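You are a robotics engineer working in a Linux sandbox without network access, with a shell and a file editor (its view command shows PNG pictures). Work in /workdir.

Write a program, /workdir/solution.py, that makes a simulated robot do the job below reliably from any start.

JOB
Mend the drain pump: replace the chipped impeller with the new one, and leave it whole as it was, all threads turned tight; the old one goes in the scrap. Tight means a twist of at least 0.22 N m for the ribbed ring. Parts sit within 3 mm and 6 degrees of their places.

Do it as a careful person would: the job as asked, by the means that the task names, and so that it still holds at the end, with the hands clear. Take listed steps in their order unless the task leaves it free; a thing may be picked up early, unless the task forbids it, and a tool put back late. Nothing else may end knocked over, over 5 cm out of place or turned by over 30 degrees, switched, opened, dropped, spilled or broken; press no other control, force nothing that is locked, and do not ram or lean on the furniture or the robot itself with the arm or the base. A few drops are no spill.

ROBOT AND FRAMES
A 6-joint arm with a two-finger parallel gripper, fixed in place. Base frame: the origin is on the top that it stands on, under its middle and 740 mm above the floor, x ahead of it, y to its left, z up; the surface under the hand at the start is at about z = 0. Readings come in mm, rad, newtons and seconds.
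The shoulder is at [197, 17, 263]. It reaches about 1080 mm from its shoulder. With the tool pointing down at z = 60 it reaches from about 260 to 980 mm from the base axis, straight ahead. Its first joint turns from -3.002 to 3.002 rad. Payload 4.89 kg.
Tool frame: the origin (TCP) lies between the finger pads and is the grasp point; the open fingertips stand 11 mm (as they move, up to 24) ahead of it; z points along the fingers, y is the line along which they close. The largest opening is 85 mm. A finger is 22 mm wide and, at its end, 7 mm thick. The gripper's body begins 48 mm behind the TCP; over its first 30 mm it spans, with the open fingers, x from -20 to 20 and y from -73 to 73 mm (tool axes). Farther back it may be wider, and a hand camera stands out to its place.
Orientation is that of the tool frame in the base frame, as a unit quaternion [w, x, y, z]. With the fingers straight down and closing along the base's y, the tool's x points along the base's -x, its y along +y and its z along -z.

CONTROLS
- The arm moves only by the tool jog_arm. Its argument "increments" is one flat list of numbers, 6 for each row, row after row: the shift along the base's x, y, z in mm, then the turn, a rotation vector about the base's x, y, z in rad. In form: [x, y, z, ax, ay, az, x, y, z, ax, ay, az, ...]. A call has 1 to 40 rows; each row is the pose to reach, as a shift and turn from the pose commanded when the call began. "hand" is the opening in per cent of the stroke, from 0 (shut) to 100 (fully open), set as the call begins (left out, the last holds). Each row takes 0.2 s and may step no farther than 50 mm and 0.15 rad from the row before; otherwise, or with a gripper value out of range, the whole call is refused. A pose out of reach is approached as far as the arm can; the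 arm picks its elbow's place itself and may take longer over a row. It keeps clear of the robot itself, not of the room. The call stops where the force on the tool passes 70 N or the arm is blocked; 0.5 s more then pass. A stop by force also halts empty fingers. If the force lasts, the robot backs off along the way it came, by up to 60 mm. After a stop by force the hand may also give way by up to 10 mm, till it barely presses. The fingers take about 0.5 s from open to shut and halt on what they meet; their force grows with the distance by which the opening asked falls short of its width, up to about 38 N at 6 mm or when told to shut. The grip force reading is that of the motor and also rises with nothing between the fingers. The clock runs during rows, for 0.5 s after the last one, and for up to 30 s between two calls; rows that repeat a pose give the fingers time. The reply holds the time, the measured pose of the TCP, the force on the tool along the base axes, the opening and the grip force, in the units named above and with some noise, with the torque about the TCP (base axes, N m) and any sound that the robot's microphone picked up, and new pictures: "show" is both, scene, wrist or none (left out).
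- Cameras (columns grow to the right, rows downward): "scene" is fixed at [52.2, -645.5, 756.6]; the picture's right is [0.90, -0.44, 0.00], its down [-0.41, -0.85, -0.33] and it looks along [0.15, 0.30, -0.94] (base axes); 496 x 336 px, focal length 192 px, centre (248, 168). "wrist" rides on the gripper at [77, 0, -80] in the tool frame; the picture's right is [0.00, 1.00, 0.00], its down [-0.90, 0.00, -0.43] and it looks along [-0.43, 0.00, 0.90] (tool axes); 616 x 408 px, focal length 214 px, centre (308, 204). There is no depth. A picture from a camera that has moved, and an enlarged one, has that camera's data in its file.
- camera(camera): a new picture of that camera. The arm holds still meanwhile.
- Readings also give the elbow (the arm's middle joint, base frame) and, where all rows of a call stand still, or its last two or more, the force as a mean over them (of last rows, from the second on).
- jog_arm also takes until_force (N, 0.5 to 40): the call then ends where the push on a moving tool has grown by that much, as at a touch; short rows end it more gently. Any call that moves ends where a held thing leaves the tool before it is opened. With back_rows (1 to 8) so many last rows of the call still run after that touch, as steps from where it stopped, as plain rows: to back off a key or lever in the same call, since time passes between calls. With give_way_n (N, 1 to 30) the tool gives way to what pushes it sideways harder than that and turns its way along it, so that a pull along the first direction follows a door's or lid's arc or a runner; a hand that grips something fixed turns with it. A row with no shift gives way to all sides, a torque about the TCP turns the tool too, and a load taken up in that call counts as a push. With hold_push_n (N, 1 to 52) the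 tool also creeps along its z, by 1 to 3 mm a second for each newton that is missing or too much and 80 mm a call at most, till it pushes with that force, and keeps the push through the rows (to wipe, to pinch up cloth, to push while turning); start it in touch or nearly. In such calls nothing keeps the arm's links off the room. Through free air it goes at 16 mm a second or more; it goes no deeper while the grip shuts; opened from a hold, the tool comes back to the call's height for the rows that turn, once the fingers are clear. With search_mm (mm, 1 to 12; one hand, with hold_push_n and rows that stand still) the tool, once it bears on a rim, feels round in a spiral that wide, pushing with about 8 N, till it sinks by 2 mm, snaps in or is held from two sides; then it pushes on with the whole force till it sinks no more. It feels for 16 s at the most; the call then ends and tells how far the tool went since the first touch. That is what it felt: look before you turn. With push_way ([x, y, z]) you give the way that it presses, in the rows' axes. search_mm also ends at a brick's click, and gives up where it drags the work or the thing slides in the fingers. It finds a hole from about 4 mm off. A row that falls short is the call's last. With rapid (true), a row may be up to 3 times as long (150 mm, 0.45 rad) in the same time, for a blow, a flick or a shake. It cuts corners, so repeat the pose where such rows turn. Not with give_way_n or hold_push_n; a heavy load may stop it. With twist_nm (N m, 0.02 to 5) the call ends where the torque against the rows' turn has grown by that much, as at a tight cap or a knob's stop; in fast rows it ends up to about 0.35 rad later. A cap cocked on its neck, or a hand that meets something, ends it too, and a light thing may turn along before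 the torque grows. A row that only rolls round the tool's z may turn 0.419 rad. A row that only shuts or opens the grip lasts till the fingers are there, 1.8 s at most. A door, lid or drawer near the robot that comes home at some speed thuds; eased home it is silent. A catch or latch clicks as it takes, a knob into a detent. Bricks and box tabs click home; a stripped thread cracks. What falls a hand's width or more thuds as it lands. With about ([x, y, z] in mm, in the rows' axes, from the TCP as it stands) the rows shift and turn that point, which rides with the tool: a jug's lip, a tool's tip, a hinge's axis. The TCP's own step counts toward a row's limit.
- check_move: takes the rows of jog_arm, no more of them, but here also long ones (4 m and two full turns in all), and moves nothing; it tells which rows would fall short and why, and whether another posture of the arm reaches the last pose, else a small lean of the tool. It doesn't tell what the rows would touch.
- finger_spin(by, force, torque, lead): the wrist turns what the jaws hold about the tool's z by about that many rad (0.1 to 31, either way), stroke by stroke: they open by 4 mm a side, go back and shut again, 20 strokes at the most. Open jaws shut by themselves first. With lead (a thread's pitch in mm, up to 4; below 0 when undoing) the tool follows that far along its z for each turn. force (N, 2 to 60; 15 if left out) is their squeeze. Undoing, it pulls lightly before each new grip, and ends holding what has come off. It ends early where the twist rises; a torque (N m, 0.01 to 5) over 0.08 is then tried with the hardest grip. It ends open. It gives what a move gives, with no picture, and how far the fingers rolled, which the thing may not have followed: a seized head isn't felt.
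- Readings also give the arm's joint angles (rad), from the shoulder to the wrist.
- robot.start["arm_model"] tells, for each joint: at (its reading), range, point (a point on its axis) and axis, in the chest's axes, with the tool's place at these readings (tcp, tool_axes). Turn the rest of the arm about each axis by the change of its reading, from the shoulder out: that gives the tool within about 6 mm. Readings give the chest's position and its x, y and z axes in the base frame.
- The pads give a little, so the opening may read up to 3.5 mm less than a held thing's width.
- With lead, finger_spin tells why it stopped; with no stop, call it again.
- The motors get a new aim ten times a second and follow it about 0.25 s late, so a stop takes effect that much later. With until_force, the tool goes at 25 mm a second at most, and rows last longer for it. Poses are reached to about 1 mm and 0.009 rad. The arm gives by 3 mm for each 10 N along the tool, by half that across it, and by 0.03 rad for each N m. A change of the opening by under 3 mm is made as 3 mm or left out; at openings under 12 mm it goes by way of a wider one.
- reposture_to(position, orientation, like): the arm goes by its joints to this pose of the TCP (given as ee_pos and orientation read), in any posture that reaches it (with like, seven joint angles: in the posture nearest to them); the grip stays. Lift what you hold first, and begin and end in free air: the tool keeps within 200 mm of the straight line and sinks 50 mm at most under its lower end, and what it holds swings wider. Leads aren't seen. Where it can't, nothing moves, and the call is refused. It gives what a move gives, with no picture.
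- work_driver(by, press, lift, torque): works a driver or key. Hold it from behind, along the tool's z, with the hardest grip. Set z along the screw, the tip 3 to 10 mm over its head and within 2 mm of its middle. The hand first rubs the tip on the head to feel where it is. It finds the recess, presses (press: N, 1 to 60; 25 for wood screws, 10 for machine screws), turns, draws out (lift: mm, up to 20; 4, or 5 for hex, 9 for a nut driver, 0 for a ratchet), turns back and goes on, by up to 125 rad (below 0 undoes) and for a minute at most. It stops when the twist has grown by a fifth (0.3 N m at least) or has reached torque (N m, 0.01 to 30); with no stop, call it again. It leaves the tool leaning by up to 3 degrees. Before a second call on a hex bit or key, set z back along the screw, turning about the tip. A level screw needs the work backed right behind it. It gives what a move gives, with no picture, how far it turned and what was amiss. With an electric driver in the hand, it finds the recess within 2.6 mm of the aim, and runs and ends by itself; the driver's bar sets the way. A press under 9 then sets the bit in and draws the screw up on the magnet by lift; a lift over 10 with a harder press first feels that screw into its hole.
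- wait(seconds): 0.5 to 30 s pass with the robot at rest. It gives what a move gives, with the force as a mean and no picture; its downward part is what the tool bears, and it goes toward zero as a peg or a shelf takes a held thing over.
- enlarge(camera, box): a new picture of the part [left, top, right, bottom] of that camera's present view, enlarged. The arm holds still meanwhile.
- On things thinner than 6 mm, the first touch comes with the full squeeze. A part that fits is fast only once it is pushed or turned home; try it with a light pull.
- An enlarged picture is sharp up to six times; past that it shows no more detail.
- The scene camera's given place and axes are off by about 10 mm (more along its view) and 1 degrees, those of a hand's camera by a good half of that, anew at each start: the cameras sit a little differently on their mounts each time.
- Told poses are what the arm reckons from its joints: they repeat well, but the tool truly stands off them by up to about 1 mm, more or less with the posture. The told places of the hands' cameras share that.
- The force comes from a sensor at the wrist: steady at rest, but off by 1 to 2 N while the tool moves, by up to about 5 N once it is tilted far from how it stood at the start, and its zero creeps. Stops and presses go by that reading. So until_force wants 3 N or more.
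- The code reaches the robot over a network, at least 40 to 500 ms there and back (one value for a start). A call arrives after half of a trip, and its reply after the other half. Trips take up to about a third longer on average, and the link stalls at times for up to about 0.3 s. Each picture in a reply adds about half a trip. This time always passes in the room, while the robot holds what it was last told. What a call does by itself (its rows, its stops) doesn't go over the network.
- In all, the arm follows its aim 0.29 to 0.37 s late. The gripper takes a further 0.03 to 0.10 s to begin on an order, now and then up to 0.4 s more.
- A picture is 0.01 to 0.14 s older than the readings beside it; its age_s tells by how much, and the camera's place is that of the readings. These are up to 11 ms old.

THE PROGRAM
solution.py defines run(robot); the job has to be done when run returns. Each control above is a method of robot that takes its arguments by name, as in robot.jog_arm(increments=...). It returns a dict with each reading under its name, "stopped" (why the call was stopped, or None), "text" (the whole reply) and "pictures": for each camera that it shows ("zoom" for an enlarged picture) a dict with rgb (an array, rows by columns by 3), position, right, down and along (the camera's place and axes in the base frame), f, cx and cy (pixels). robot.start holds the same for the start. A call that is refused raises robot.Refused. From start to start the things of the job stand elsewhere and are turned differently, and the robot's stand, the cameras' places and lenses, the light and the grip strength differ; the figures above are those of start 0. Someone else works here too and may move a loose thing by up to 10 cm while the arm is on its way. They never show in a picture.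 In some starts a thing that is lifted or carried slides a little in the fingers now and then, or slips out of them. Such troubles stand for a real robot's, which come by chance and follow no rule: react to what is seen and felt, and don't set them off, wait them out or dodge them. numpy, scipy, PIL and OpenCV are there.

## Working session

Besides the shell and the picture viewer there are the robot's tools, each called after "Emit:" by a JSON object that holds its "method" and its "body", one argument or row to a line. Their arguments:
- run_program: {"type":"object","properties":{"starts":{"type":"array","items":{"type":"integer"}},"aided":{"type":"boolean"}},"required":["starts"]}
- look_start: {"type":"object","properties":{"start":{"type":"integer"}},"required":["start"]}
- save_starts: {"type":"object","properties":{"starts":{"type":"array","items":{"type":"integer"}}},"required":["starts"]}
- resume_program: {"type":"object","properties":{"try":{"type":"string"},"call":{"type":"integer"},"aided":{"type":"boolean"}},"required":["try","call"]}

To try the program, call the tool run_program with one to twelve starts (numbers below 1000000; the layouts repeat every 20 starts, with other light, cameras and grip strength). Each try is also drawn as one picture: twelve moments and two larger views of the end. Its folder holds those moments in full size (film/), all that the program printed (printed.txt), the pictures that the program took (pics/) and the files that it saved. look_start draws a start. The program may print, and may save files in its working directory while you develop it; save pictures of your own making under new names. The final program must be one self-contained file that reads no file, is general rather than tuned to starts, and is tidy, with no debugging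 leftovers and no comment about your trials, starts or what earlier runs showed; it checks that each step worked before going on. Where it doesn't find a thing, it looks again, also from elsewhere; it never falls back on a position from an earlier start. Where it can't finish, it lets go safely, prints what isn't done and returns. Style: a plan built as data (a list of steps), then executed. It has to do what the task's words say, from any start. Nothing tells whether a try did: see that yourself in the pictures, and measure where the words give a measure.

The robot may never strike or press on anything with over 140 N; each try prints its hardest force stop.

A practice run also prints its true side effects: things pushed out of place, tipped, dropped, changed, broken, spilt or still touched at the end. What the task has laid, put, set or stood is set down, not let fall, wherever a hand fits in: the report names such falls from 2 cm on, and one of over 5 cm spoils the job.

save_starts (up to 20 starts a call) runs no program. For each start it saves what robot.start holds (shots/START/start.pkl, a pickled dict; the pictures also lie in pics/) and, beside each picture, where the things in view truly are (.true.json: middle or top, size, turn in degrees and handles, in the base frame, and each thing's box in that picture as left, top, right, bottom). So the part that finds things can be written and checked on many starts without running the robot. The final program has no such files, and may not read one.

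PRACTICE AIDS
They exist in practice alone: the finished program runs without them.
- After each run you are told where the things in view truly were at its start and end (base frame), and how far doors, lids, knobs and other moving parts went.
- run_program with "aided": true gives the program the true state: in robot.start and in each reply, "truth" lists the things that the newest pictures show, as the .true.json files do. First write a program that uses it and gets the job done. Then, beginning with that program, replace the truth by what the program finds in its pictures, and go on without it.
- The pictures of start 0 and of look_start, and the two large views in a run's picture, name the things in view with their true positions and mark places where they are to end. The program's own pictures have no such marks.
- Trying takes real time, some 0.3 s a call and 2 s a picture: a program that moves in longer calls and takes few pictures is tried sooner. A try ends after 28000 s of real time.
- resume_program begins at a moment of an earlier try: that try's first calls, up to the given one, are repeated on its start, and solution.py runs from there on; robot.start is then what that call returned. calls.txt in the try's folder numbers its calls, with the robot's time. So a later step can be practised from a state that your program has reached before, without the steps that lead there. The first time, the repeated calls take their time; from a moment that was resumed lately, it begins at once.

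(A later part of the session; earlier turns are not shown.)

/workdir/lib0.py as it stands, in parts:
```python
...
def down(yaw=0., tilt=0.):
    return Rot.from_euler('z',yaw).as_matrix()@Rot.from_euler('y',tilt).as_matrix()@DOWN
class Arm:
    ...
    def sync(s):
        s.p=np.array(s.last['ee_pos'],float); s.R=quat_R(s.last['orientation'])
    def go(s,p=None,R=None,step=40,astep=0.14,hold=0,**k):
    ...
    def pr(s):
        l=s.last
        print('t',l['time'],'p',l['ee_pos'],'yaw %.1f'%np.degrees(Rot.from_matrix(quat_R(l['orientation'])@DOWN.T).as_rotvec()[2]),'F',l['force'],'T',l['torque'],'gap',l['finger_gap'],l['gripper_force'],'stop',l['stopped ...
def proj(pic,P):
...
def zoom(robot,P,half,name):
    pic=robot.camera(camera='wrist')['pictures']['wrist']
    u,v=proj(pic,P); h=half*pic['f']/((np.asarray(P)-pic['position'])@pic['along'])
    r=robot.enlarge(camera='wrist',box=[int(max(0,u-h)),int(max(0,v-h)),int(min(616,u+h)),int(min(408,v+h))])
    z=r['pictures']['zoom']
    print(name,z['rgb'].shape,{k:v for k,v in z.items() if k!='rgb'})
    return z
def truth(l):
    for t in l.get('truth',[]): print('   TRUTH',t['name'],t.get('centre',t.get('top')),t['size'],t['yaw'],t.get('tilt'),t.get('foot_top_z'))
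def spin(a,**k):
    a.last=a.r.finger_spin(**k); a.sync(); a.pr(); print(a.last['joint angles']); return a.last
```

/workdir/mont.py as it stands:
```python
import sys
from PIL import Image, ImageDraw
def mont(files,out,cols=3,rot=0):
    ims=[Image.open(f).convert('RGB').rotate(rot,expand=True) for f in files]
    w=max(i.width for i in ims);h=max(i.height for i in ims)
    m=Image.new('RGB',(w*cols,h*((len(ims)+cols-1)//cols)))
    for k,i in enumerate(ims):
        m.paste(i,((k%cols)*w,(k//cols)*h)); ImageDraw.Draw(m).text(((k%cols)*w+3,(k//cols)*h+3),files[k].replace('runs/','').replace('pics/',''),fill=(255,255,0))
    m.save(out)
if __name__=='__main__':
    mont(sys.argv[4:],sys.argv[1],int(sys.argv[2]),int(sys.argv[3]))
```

View /workdir/pics/m.png

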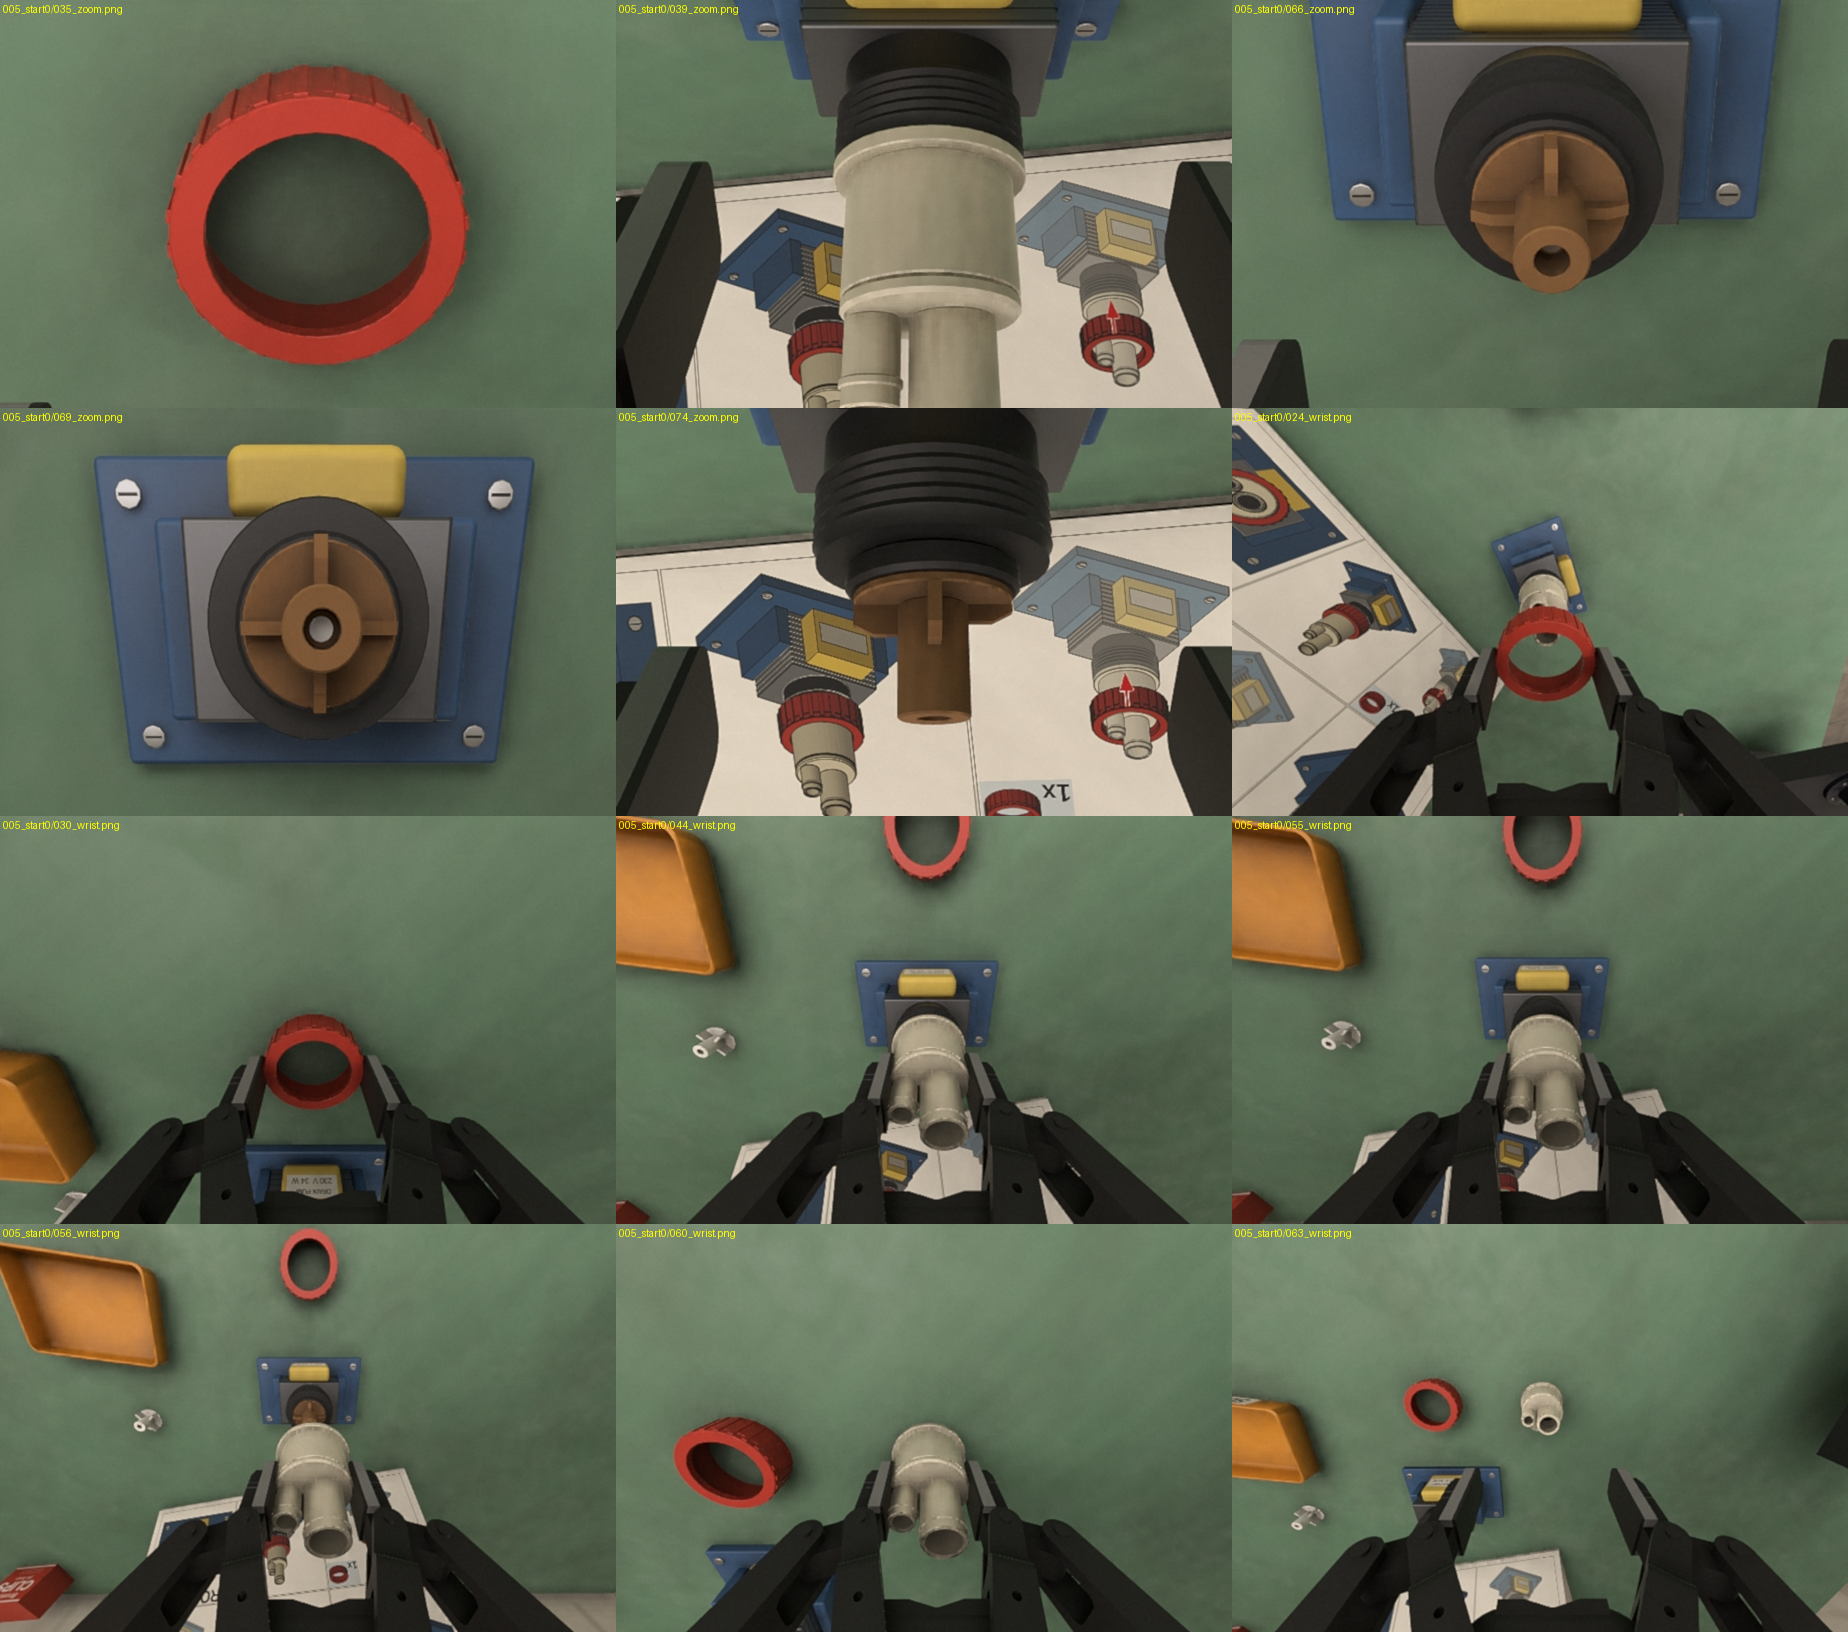

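```bash
cd /workdir && python3 - <<'E'
s=open('lib0.py').read()
s=s.replace("for t in l.get('truth',[]): print(","for t in l.get('truth',[]):\n        if t['name'] not in ('scrap','drain pump leaflet','scrap tray'): print(")
s=s.replace("'stop',l['stopped'], [x","[x[:150]")
open('lib0.py','w').write(s)
E
cat lib0.py > solution.py; cat >> solution.py <<'E'
def run(robot):
    a=Arm(robot)
    a.go([255,-440,180],down(0))
    for h in (85,68,50,17):
        a.go([255,-440,35],down(0),hand=h)
        a.go([255,-440,5],step=1.5,until_force=3)
        a.go(hold=2)
    a.go([255,-440,180],down(0),hand=40)
    a.go([255,-600,180],down(0))
    a.go([255,-600,122],down(0),show='wrist')
    a.go(hand=0,hold=4,show='wrist')
    for i in range(8):
        a.go(a.p+[0,0,2],hold=2)
    a.go(show='wrist');truth(a.last)
    a.go([255,-600,180],step=8,until_force=20,show='wrist');truth(a.last)
    zoom(robot,[255,-600,160],30,'held')
    zoom(robot,[255,-600,90],30,'shaft')
    a.go([161,-838,180])
    a.go([161,-838,50])
    a.go([161,-838,25],step=2,until_force=4,show='wrist');truth(a.last)
    a.go(hand=40,hold=2)
    a.go([161,-838,160],show='wrist');truth(a.last)
    a.go([220,-600,180],down(0))
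    a.go([220,-600,120],down(0,-0.7))
    zoom(robot,[255,-600,90],30,'pump')
    a.go([220,-600,180],down(0))
    a.go([332,-600,120],down(0))
    zoom(robot,[255,-600,90],30,'pump')
    a.go([295,-825,160],down(0))
    a.go([295,-825,38],down(0),show='wrist')
    a.go(hand=0,hold=4,show='wrist');truth(a.last)
    a.go([295,-825,160],down(0))
    a.go([255,-600,160],down(0),show='wrist');truth(a.last)
    zoom(robot,[255,-600,120],40,'held')
E
```

```text
(no output)
```

Emit:
{"method": "resume_program", "body": {
  "try": "005_start0",
  "call": 58,
  "aided": true
}}

```text
start 0: the program ran to its end; ended at 251 s after 51 calls; force stops 0; side effects: dp impeller is still touched; picture: runs/006_start0/film.png
truly, at the start (base frame, mm): new impeller middle [295.0, -825.0, 12.0], turned -141.0 degrees; pump housing middle [255.0, -600.0, 111.0], turned -90.0 degrees; ribbed ring middle [255.0, -600.0, 76.0], turned -90.0 degrees; scrap top [161.0, -838.0, 4.0], turned -97.0 degrees; drain pump leaflet middle [516.0, -635.0, 133.0], turned -78.0 degrees
truly, at the end (base frame, mm): new impeller middle [256.0, -599.0, 133.0], turned -140.0 degrees; pump housing middle [120.0, -479.0, 33.0], turned -90.0 degrees; ribbed ring middle [120.0, -600.0, 10.0], turned -99.0 degrees; chipped impeller middle [161.0, -838.0, 16.0], turned -90.0 degrees; scrap top [161.0, -838.0, 4.0], turned -97.0 degrees; drain pump leaflet middle [516.0, -635.0, 133.0], turned -78.0 degrees; scrap tray middle [161.0, -838.0, 13.0], turned -97.0 degrees
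, 33.0] [49.0, 49.0, 66.0] -90.0 0 [0.0, 66.0]
   TRUTH ribbed ring [120.0, -600.0, 10.0] [58.0, 58.0, 20.0] -99.0 0 [0.0, 20.0]
   TRUTH chipped impeller [161.0, -838.0, 16.0] [32.0, 32.0, 24.0] -90.0 0 [4.0, 28.0]
t 231.9 p [220.5, -599.8, 180.0] yaw 0.2 F [-0.5, 0.8, -0.7] T [-0.14, -0.08, 0.0] gap 34.1 0.1 []
t 234.0 p [219.9, -599.6, 120.1] yaw -0.1 F [-1.1, 1.1, -0.2] T [-0.16, -0.15, -0.09] gap 34.1 0.2 []
pump (408, 616, 3) {'position': array([ 109. , -599.3,  132.6]), 'right': array([ 0.0036,  1.    , -0.0033]), 'down': array([0.4111, 0.0016, 0.9116]), 'along': array([ 0.9116, -0.0046, -0.4111]), 'f': 1025.4, 'cx': 310.4, 'cy': 62.4, 'age_s': 0.036}
t 236.8 p [220.1, -599.7, 180.4] yaw -0.3 F [-0.3, -0.1, 0.5] T [-0.01, -0.05, 0.01] gap 34.1 0.0 []
t 238.6 p [332.5, -598.5, 119.8] yaw -0.2 F [-0.6, -0.9, -0.8] T [0.1, -0.09, 0.0] gap 34.1 0.0 []
pump (408, 616, 3) {'position': array([ 254.3, -598.6,  200.2]), 'right': array([ 0.0059,  1.    , -0.0027]), 'down': array([ 0.9005, -0.0042,  0.435 ]), 'along': array([ 0.4349, -0.0051, -0.9005]), 'f': 675.7, 'cx': 317.5, 'cy': 528.2, 'age_s': 0.033}
t 241.6 p [295.1, -824.3, 160.4] yaw -0.2 F [-0.2, 0.0, -0.3] T [-0.04, -0.02, 0.02] gap 34.1 0.0 []
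t 243.4 p [295.0, -824.7, 38.5] yaw -0.2 F [-1.4, 1.0, -0.4] T [-0.16, -0.2, 0.01] gap 33.5 0.0 []
t 245.7 p [295.0, -824.6, 38.6] yaw -0.2 F [-1.0, 0.1, 0.1] T [-0.02, -0.15, 0.01] gap 13.7 37.3 ['mean force: [-1.35, 0.55, 0.25]']
   TRUTH new impeller [295.0, -824.0, 12.0] [32.0, 32.0, 24.0] -140.0 0 [0.0, 24.0]
   TRUTH pump housing [120.0, -479.0, 33.0] [49.0, 49.0, 66.0] -90.0 0 [0.0, 66.0]
   TRUTH ribbed ring [120.0, -600.0, 10.0] [58.0, 58.0, 20.0] -99.0 0 [0.0, 20.0]
t 247.6 p [294.9, -824.5, 159.8] yaw -0.2 F [-0.4, 0.4, -0.8] T [-0.09, -0.05, -0.03] gap 13.7 38.1 []
t 249.7 p [255.7, -599.0, 160.0] yaw -0.2 F [-1.0, 0.8, -0.3] T [-0.14, -0.17, 0.01] gap 13.7 38.1 []
   TRUTH new impeller [256.0, -598.0, 134.0] [32.0, 32.0, 24.0] -140.0 0 [121.0, 146.0]
   TRUTH pump housing [120.0, -479.0, 33.0] [49.0, 49.0, 66.0] -90.0 0 [0.0, 66.0]
   TRUTH ribbed ring [120.0, -600.0, 10.0] [58.0, 58.0, 20.0] -99.0 0 [0.0, 20.0]
   TRUTH chipped impeller [161.0, -838.0, 16.0] [32.0, 32.0, 24.0] -90.0 0 [4.0, 28.0]
held (408, 616, 3) {'position': array([ 177.7, -599. ,  240.2]), 'right': array([ 0.006 ,  1.    , -0.0027]), 'down': array([ 0.9005, -0.0041,  0.435 ]), 'along': array([ 0.4349, -0.005 , -0.9005]), 'f': 720.4, 'cx': 311.4, 'cy': 118.0, 'age_s': 0.026}
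```

```bash
cd /workdir && d=$(ls -d runs/* | tail -1); cut -c1-200 $d/printed.txt ; tail -1 $d/calls.txt; python3 mont.py pics/m.png 3 0 $(ls $d/pics/*zoom*.png) $(ls $d/pics/*wrist*.png | sed -n '2,3p;8,9p')
```

```text
t 168.3 p [255.0, -439.4, 179.8] yaw -0.1 F [-0.8, -0.1, 0.0] T [0.0, -0.12, 0.02] gap 72.8 0.1 []
t 170.1 p [254.9, -439.7, 34.1] yaw -0.1 F [0.7, -0.6, 0.4] T [0.07, 0.13, 0.01] gap 72.8 0.1 []
t 174.0 p [254.9, -439.9, 15.7] yaw -0.1 F [0.1, 0.6, 0.6] T [-0.1, 0.01, 0.01] gap 72.8 0.1 ["stopped in row 16: the force on the tool changed by as much as was asked; the commanded pose now lies on 
t 175.6 p [254.9, -439.9, 15.7] yaw -0.1 F [0.0, 0.3, 0.2] T [-0.08, 0.0, 0.02] gap 72.8 0.0 ['mean force: [-0.16, 0.54, 0.15]']
t 177.4 p [255.3, -439.9, 35.2] yaw 0.3 F [-0.8, 0.4, 0.4] T [-0.09, -0.12, -0.03] gap 58.0 0.0 []
t 180.7 p [255.2, -439.9, 19.9] yaw 0.3 F [-0.5, -0.3, 1.2] T [0.03, -0.05, 0.0] gap 58.0 0.0 ["stopped in row 13: the force on the tool changed by as much as was asked; the commanded pose now lies on
t 182.2 p [255.2, -439.9, 19.9] yaw 0.3 F [-0.2, -0.3, 0.3] T [0.06, -0.02, 0.0] gap 58.0 0.0 ['mean force: [-0.15, -0.22, 0.71]']
t 184.0 p [255.2, -439.8, 35.0] yaw -0.2 F [-1.0, 0.1, -0.8] T [-0.05, -0.15, -0.01] gap 42.8 0.0 []
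t 187.0 p [255.3, -439.7, 22.4] yaw -0.2 F [-0.4, 0.6, 0.3] T [-0.08, -0.07, 0.01] gap 42.8 0.3 ["stopped in row 11: the force on the tool changed by as much as was asked; the commanded pose now lies 
t 188.5 p [255.3, -439.7, 22.5] yaw -0.2 F [-0.4, 0.1, 0.1] T [0.0, -0.06, 0.0] gap 42.8 0.2 ['mean force: [-0.34, 0.41, 0.17]']
t 189.7 p [254.9, -440.0, 34.3] yaw -0.2 F [-0.2, -0.7, -0.1] T [0.1, -0.05, -0.02] gap 14.8 0.0 []
t 192.3 p [255.2, -440.0, 24.8] yaw -0.2 F [-1.1, 0.6, -0.1] T [-0.07, -0.16, 0.02] gap 14.8 0.0 ["stopped in row 9: the force on the tool changed by as much as was asked; the commanded pose now lies 
t 193.8 p [255.2, -440.0, 24.8] yaw -0.2 F [-1.0, 0.7, -0.5] T [-0.1, -0.14, 0.02] gap 14.8 0.1 ['mean force: [-0.97, 0.56, -0.22]']
t 195.6 p [254.6, -440.0, 179.7] yaw 0.3 F [-0.9, 0.5, -0.7] T [-0.08, -0.16, -0.03] gap 34.1 0.0 []
t 197.3 p [254.3, -600.3, 179.8] yaw 0.3 F [-1.1, 1.1, -0.6] T [-0.16, -0.14, 0.0] gap 34.1 0.1 []
t 198.7 p [254.6, -600.3, 121.5] yaw 0.3 F [-0.3, -0.2, -1.3] T [0.0, -0.06, 0.01] gap 34.1 0.1 []
t 201.0 p [254.7, -600.7, 121.8] yaw 0.3 F [-0.6, -2.2, 1.0] T [-0.11, -0.1, -0.01] gap 14.0 37.7 ['mean force: [-0.44, -1.75, 0.26]']
t 202.7 p [254.7, -600.8, 121.8] yaw 0.3 F [-0.8, -1.3, -5.9] T [-0.08, -0.13, 0.0] gap 14.0 37.7 ['mean force: [-0.46, -1.97, -5.13]']
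t 204.3 p [254.7, -600.8, 121.8] yaw 0.3 F [-0.5, -1.2, -12.1] T [-0.09, -0.1, 0.0] gap 14.0 37.7 ['mean force: [-0.51, -1.6, -11.57]']
t 205.8 p [254.5, -600.8, 122.8] yaw 0.3 F [-0.8, -0.2, -16.1] T [-0.05, -0.11, -0.01] gap 14.0 38.1 ['mean force: [-0.72, -0.98, -15.88]']
t 207.3 p [254.5, -600.6, 124.7] yaw 0.3 F [-0.7, -0.4, -16.7] T [0.02, -0.11, 0.01] gap 14.0 37.5 ['mean force: [-0.62, -0.45, -16.5]']
t 208.9 p [254.7, -600.4, 126.9] yaw 0.3 F [-0.4, -0.8, -15.6] T [0.07, -0.08, 0.01] gap 14.0 38.2 ['mean force: [-0.31, -0.82, -15.64]']
t 210.5 p [254.7, -600.7, 128.9] yaw 0.3 F [-0.3, -0.8, -16.2] T [0.03, -0.04, 0.0] gap 14.0 37.5 ['mean force: [-0.39, -0.54, -16.4]']
t 212.0 p [254.7, -600.4, 130.7] yaw 0.3 F [-0.5, -0.5, -16.2] T [-0.04, -0.06, -0.02] gap 14.0 37.7 ['mean force: [-0.74, -0.55, -16.38]']
t 213.6 p [254.4, -600.6, 138.2] yaw 0.3 F [-0.2, 1.4, -0.8] T [-0.2, -0.06, 0.0] gap 14.0 37.9 ['mean force: [-0.26, 0.64, -3.92]']
t 214.7 p [254.4, -600.4, 137.7] yaw 0.3 F [0.3, 1.2, -0.7] T [-0.18, 0.02, 0.0] gap 14.0 38.0 ['mean force: [0.26, 1.01, -0.81]']
   TRUTH new impeller [295.0, -825.0, 12.0] [32.0, 32.0, 24.0] -141.0 0 [0.0, 24.0]
   TRUTH pump housing [120.0, -479.0, 33.0] [49.0, 49.0, 66.0] -90.0 0 [0.0, 66.0]
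   TRUTH ribbed ring [120.0, -600.0, 10.0] [58.0, 58.0, 20.0] -99.0 0 [0.0, 20.0]
   TRUTH chipped impeller [255.0, -600.0, 112.0] [32.0, 32.0, 24.0] -90.0 0 [100.0, 124.0]
t 217.5 p [254.7, -600.3, 179.7] yaw 0.3 F [-0.6, 0.2, -0.9] T [-0.04, -0.1, 0.01] gap 14.0 38.1 []
   TRUTH new impeller [295.0, -825.0, 12.0] [32.0, 32.0, 24.0] -141.0 0 [0.0, 24.0]
   TRUTH pump housing [120.0, -479.0, 33.0] [49.0, 49.0, 66.0] -90.0 0 [0.0, 66.0]
   TRUTH ribbed ring [120.0, -600.0, 10.0] [58.0, 58.0, 20.0] -99.0 0 [0.0, 20.0]
   TRUTH chipped impeller [255.0, -600.0, 154.0] [32.0, 32.0, 24.0] -90.0 0 [142.0, 166.0]
held (408, 616, 3) {'position': array([ 177.8, -601.3,  260.7]), 'right': array([-3.7e-03,  1.0e+00, -3.0e-04]), 'down': array([0.9042, 0.0035, 0.4273]), 'along': array([ 0.4272,  0.0013, -0.9042]), '
shaft (408, 616, 3) {'position': array([ 177.8, -601.3,  260.7]), 'right': array([-3.7e-03,  1.0e+00, -3.0e-04]), 'down': array([0.9042, 0.0035, 0.4273]), 'along': array([ 0.4272,  0.0013, -0.9042]), 
t 221.8 p [160.1, -837.8, 179.6] yaw 0.3 F [-0.7, 0.4, -1.1] T [-0.09, -0.09, -0.02] gap 14.0 37.3 []
t 223.5 p [160.3, -838.2, 49.9] yaw 0.3 F [-1.1, -0.3, 0.1] T [0.03, -0.18, 0.01] gap 14.0 37.4 []
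t 225.8 p [160.4, -838.8, 41.7] yaw 0.3 F [-0.9, -0.1, -0.2] T [-0.06, -0.16, 0.01] gap 14.0 37.7 ["stopped in row 8: the force on the tool changed by as much as was asked; the commanded pose now lies
   TRUTH new impeller [295.0, -825.0, 12.0] [32.0, 32.0, 24.0] -141.0 0 [0.0, 24.0]
   TRUTH pump housing [120.0, -479.0, 33.0] [49.0, 49.0, 66.0] -90.0 0 [0.0, 66.0]
   TRUTH ribbed ring [120.0, -600.0, 10.0] [58.0, 58.0, 20.0] -99.0 0 [0.0, 20.0]
   TRUTH chipped impeller [161.0, -838.0, 16.0] [32.0, 32.0, 24.0] -90.0 0 [4.0, 28.0]
t 227.9 p [160.4, -838.7, 41.7] yaw 0.3 F [-0.8, 0.5, -0.7] T [-0.09, -0.13, 0.01] gap 34.1 0.1 ['mean force: [-0.95, 0.35, -0.75]']
t 229.4 p [160.7, -837.3, 160.3] yaw 0.3 F [-0.2, -0.3, -0.1] T [0.02, -0.04, -0.02] gap 34.1 0.0 []
   TRUTH new impeller [295.0, -825.0, 12.0] [32.0, 32.0, 24.0] -141.0 0 [0.0, 24.0]
   TRUTH pump housing [120.0, -479.0, 33.0] [49.0, 49.0, 66.0] -90.0 0 [0.0, 66.0]
   TRUTH ribbed ring [120.0, -600.0, 10.0] [58.0, 58.0, 20.0] -99.0 0 [0.0, 20.0]
   TRUTH chipped impeller [161.0, -838.0, 16.0] [32.0, 32.0, 24.0] -90.0 0 [4.0, 28.0]
t 231.9 p [220.5, -599.8, 180.0] yaw 0.2 F [-0.5, 0.8, -0.7] T [-0.14, -0.08, 0.0] gap 34.1 0.1 []
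t 234.0 p [219.9, -599.6, 120.1] yaw -0.1 F [-1.1, 1.1, -0.2] T [-0.16, -0.15, -0.09] gap 34.1 0.2 []
pump (408, 616, 3) {'position': array([ 109. , -599.3,  132.6]), 'right': array([ 0.0036,  1.    , -0.0033]), 'down': array([0.4111, 0.0016, 0.9116]), 'along': array([ 0.9116, -0.0046, -0.4111]), 'f':
t 236.8 p [220.1, -599.7, 180.4] yaw -0.3 F [-0.3, -0.1, 0.5] T [-0.01, -0.05, 0.01] gap 34.1 0.0 []
t 238.6 p [332.5, -598.5, 119.8] yaw -0.2 F [-0.6, -0.9, -0.8] T [0.1, -0.09, 0.0] gap 34.1 0.0 []
pump (408, 616, 3) {'position': array([ 254.3, -598.6,  200.2]), 'right': array([ 0.0059,  1.    , -0.0027]), 'down': array([ 0.9005, -0.0042,  0.435 ]), 'along': array([ 0.4349, -0.0051, -0.9005]), '
t 241.6 p [295.1, -824.3, 160.4] yaw -0.2 F [-0.2, 0.0, -0.3] T [-0.04, -0.02, 0.02] gap 34.1 0.0 []
t 243.4 p [295.0, -824.7, 38.5] yaw -0.2 F [-1.4, 1.0, -0.4] T [-0.16, -0.2, 0.01] gap 33.5 0.0 []
t 245.7 p [295.0, -824.6, 38.6] yaw -0.2 F [-1.0, 0.1, 0.1] T [-0.02, -0.15, 0.01] gap 13.7 37.3 ['mean force: [-1.35, 0.55, 0.25]']
   TRUTH new impeller [295.0, -824.0, 12.0] [32.0, 32.0, 24.0] -140.0 0 [0.0, 24.0]
   TRUTH pump housing [120.0, -479.0, 33.0] [49.0, 49.0, 66.0] -90.0 0 [0.0, 66.0]
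   TRUTH ribbed ring [120.0, -600.0, 10.0] [58.0, 58.0, 20.0] -99.0 0 [0.0, 20.0]
t 247.6 p [294.9, -824.5, 159.8] yaw -0.2 F [-0.4, 0.4, -0.8] T [-0.09, -0.05, -0.03] gap 13.7 38.1 []
t 249.7 p [255.7, -599.0, 160.0] yaw -0.2 F [-1.0, 0.8, -0.3] T [-0.14, -0.17, 0.01] gap 13.7 38.1 []
   TRUTH new impeller [256.0, -598.0, 134.0] [32.0, 32.0, 24.0] -140.0 0 [121.0, 146.0]
   TRUTH pump housing [120.0, -479.0, 33.0] [49.0, 49.0, 66.0] -90.0 0 [0.0, 66.0]
   TRUTH ribbed ring [120.0, -600.0, 10.0] [58.0, 58.0, 20.0] -99.0 0 [0.0, 20.0]
   TRUTH chipped impeller [161.0, -838.0, 16.0] [32.0, 32.0, 24.0] -90.0 0 [4.0, 28.0]
held (408, 616, 3) {'position': array([ 177.7, -599. ,  240.2]), 'right': array([ 0.006 ,  1.    , -0.0027]), 'down': array([ 0.9005, -0.0041,  0.435 ]), 'along': array([ 0.4349, -0.005 , -0.9005]), '
109 250.6 s enlarge
```

View /workdir/pics/m.png

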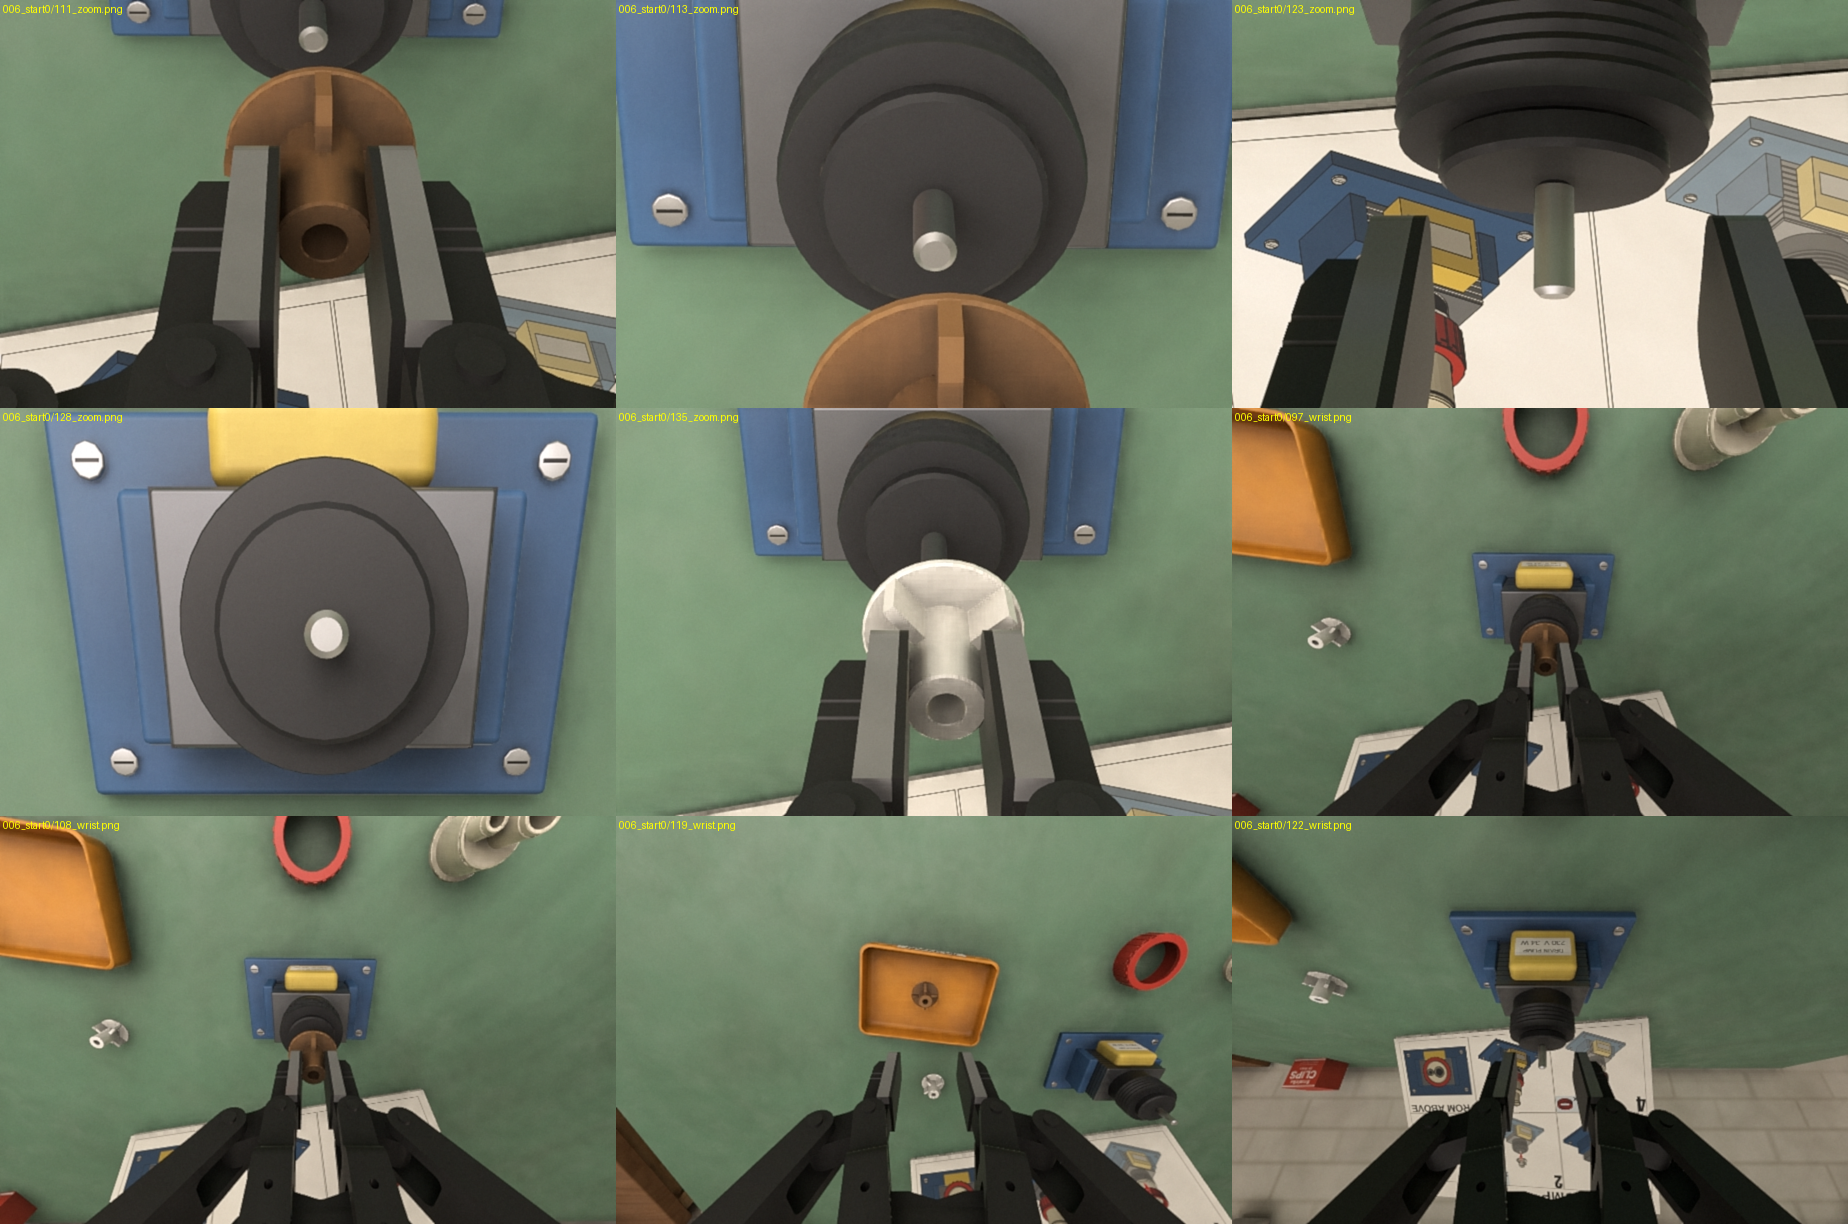

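```bash
cd /workdir && cat >> lib0.py <<'E'
def fine(a,p,R=None,tol=0.25,n=4,**k):
    p=np.array(p,float); R=a.R if R is None else R
    a.go(p,R,**k)
    for i in range(n):
        e=p-a.last['ee_pos']
        if np.linalg.norm(e)<tol: break
        a.go(a.p+e)
E
cat lib0.py > solution.py; cat >> solution.py <<'E'
def run(robot):
    a=Arm(robot)
    fine(a,[255,-600,143],down(0))
    a.go(a.p+[0,0,-14],step=1,until_force=4,show='wrist');truth(a.last)
    a.go(hold=10,hold_push_n=25,search_mm=4,show='wrist');truth(a.last); print(a.last['text'])
    a.sync()
    a.go(hold=10,hold_push_n=30,show='wrist');truth(a.last)
    a.sync()
    a.go(hand=40,hold=2)
    a.go([255,-600,160],down(0),show='wrist');truth(a.last)
    zoom(robot,[255,-600,96],30,'imp')
    a.go([120,-479,160],down(0),hand=80)
    fine(a,[120,-479,42],down(0))
    a.go(hand=0,hold=4,show='wrist');truth(a.last)
    a.go([120,-479,190],down(0))
    a.go([255,-600,190],down(0))
    fine(a,[255,-600,156],down(0),show='wrist');truth(a.last)
    a.go(a.p+[0,0,-42],step=2,until_force=4,show='wrist');truth(a.last)
    a.go(hold=6,hold_push_n=10,show='wrist');truth(a.last)
    a.sync()
    a.go(hand=80,hold=2)
    a.go([255,-600,200],down(0),show='wrist');truth(a.last)
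    a.go([120,-600,200],down(0),hand=90)
    fine(a,[120,-600,33],down(0))
    a.go(hand=0,hold=4,show='wrist');truth(a.last)
    a.go([120,-600,190],down(0))
    a.go([255,-600,190],down(0))
    fine(a,[255,-600,160],down(0),show='wrist');truth(a.last)
    a.go(a.p+[0,0,-62],step=2,until_force=4,show='wrist');truth(a.last)
E
```

```text
(no output)
```

Emit:
{"method": "resume_program", "body": {
  "try": "006_start0",
  "call": 109,
  "aided": true
}}

```text
start 0: the program ran to its end; ended at 333 s after 45 calls; force stops 0; side effects: dp ring is still touched; picture: runs/007_start0/film.png
truly, at the start (base frame, mm): new impeller middle [295.0, -825.0, 12.0], turned -141.0 degrees; pump housing middle [255.0, -600.0, 111.0], turned -90.0 degrees; ribbed ring middle [255.0, -600.0, 76.0], turned -90.0 degrees; scrap top [161.0, -838.0, 4.0], turned -97.0 degrees; drain pump leaflet middle [516.0, -635.0, 133.0], turned -78.0 degrees
truly, at the end (base frame, mm): new impeller middle [255.0, -600.0, 102.0], turned -138.0 degrees; pump housing middle [257.0, -601.0, 114.0], turned -91.0 degrees; ribbed ring middle [255.0, -600.0, 130.0], turned -100.0 degrees; chipped impeller middle [161.0, -838.0, 16.0], turned -90.0 degrees; scrap top [161.0, -838.0, 4.0], turned -97.0 degrees; drain pump leaflet middle [516.0, -635.0, 133.0], turned -78.0 degrees; scrap tray middle [161.0, -838.0, 13.0], turned -97.0 degrees
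8] yaw 0.1 F [-0.8, 0.0, 0.8] T [-0.05, -0.13, 0.01] gap 76.8 0.1 []
t 315.1 p [120.1, -600.6, 32.8] yaw 0.1 F [0.0, 0.1, -0.7] T [-0.03, 0.01, 0.0] gap 76.8 0.0 []
t 316.2 p [119.6, -599.5, 33.0] yaw 0.1 F [0.1, 0.2, -1.0] T [-0.06, 0.0, 0.0] gap 76.8 0.1 []
t 317.4 p [119.7, -599.5, 32.9] yaw 0.1 F [-0.1, 0.8, -0.8] T [-0.14, -0.02, 0.0] gap 76.8 0.0 []
t 318.5 p [120.7, -599.8, 32.8] yaw 0.1 F [0.3, 0.4, -0.9] T [-0.09, 0.03, 0.0] gap 76.8 0.1 []
t 320.9 p [120.4, -600.5, 33.9] yaw 0.1 F [-1.5, 1.7, 3.0] T [-0.18, -0.13, -0.01] gap 57.2 37.7 ['mean force: [-0.67, 0.64, 1.61]']
   TRUTH new impeller [255.0, -600.0, 102.0] [32.0, 32.0, 24.0] -138.0 4 [89.0, 116.0]
   TRUTH ribbed ring [121.0, -600.0, 10.0] [58.0, 58.0, 20.0] -100.0 0 [0.0, 20.0]
   TRUTH chipped impeller [161.0, -838.0, 16.0] [32.0, 32.0, 24.0] -90.0 0 [4.0, 28.0]
t 322.8 p [120.7, -599.4, 185.5] yaw 0.1 F [-0.9, -0.2, -0.3] T [0.01, -0.16, -0.01] gap 57.2 37.7 []
t 324.6 p [256.3, -599.4, 185.2] yaw 0.1 F [-0.9, 0.6, -0.4] T [-0.12, -0.16, 0.01] gap 57.2 37.3 []
t 325.7 p [255.5, -599.7, 155.5] yaw 0.1 F [-1.0, 0.5, -0.4] T [-0.08, -0.17, 0.04] gap 57.2 37.9 []
t 327.0 p [254.7, -599.8, 159.9] yaw 0.1 F [-0.7, -0.3, -0.6] T [0.01, -0.13, -0.01] gap 57.2 37.6 []
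t 328.2 p [255.4, -600.1, 160.0] yaw 0.1 F [-1.0, 0.1, -0.2] T [-0.05, -0.15, -0.02] gap 57.2 38.1 []
t 329.3 p [255.4, -600.1, 160.0] yaw 0.1 F [-1.2, 0.4, -0.2] T [-0.09, -0.18, -0.01] gap 57.2 37.2 []
t 330.5 p [254.6, -599.8, 160.0] yaw 0.1 F [-0.8, 0.1, -0.3] T [-0.03, -0.12, 0.0] gap 57.2 37.8 []
   TRUTH new impeller [255.0, -600.0, 102.0] [32.0, 32.0, 24.0] -138.0 4 [89.0, 116.0]
   TRUTH pump housing [257.0, -601.0, 114.0] [49.0, 49.0, 66.0] -90.0 4 [79.0, 150.0]
   TRUTH ribbed ring [254.0, -599.0, 136.0] [58.0, 58.0, 20.0] -100.0 0 [126.0, 146.0]
   TRUTH chipped impeller [161.0, -838.0, 16.0] [32.0, 32.0, 24.0] -90.0 0 [4.0, 28.0]
t 332.4 p [254.7, -600.4, 154.0] yaw 0.1 F [-0.9, -0.3, 0.4] T [-0.08, -0.14, -0.01] gap 57.2 38.0 ["stopped in row 6: the force on the tool changed by as much as was asked; the commanded pose now lies on the row's line, as far along as the tool got"]
   TRUTH new impeller [255.0, -600.0, 102.0] [32.0, 32.0, 24.0] -138.0 4 [89.0, 116.0]
   TRUTH pump housing [257.0, -601.0, 114.0] [49.0, 49.0, 66.0] -91.0 5 [79.0, 150.0]
   TRUTH ribbed ring [255.0, -600.0, 130.0] [58.0, 58.0, 20.0] -100.0 0 [120.0, 140.0]
   TRUTH chipped impeller [161.0, -838.0, 16.0] [32.0, 32.0, 24.0] -90.0 0 [4.0, 28.0]
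```

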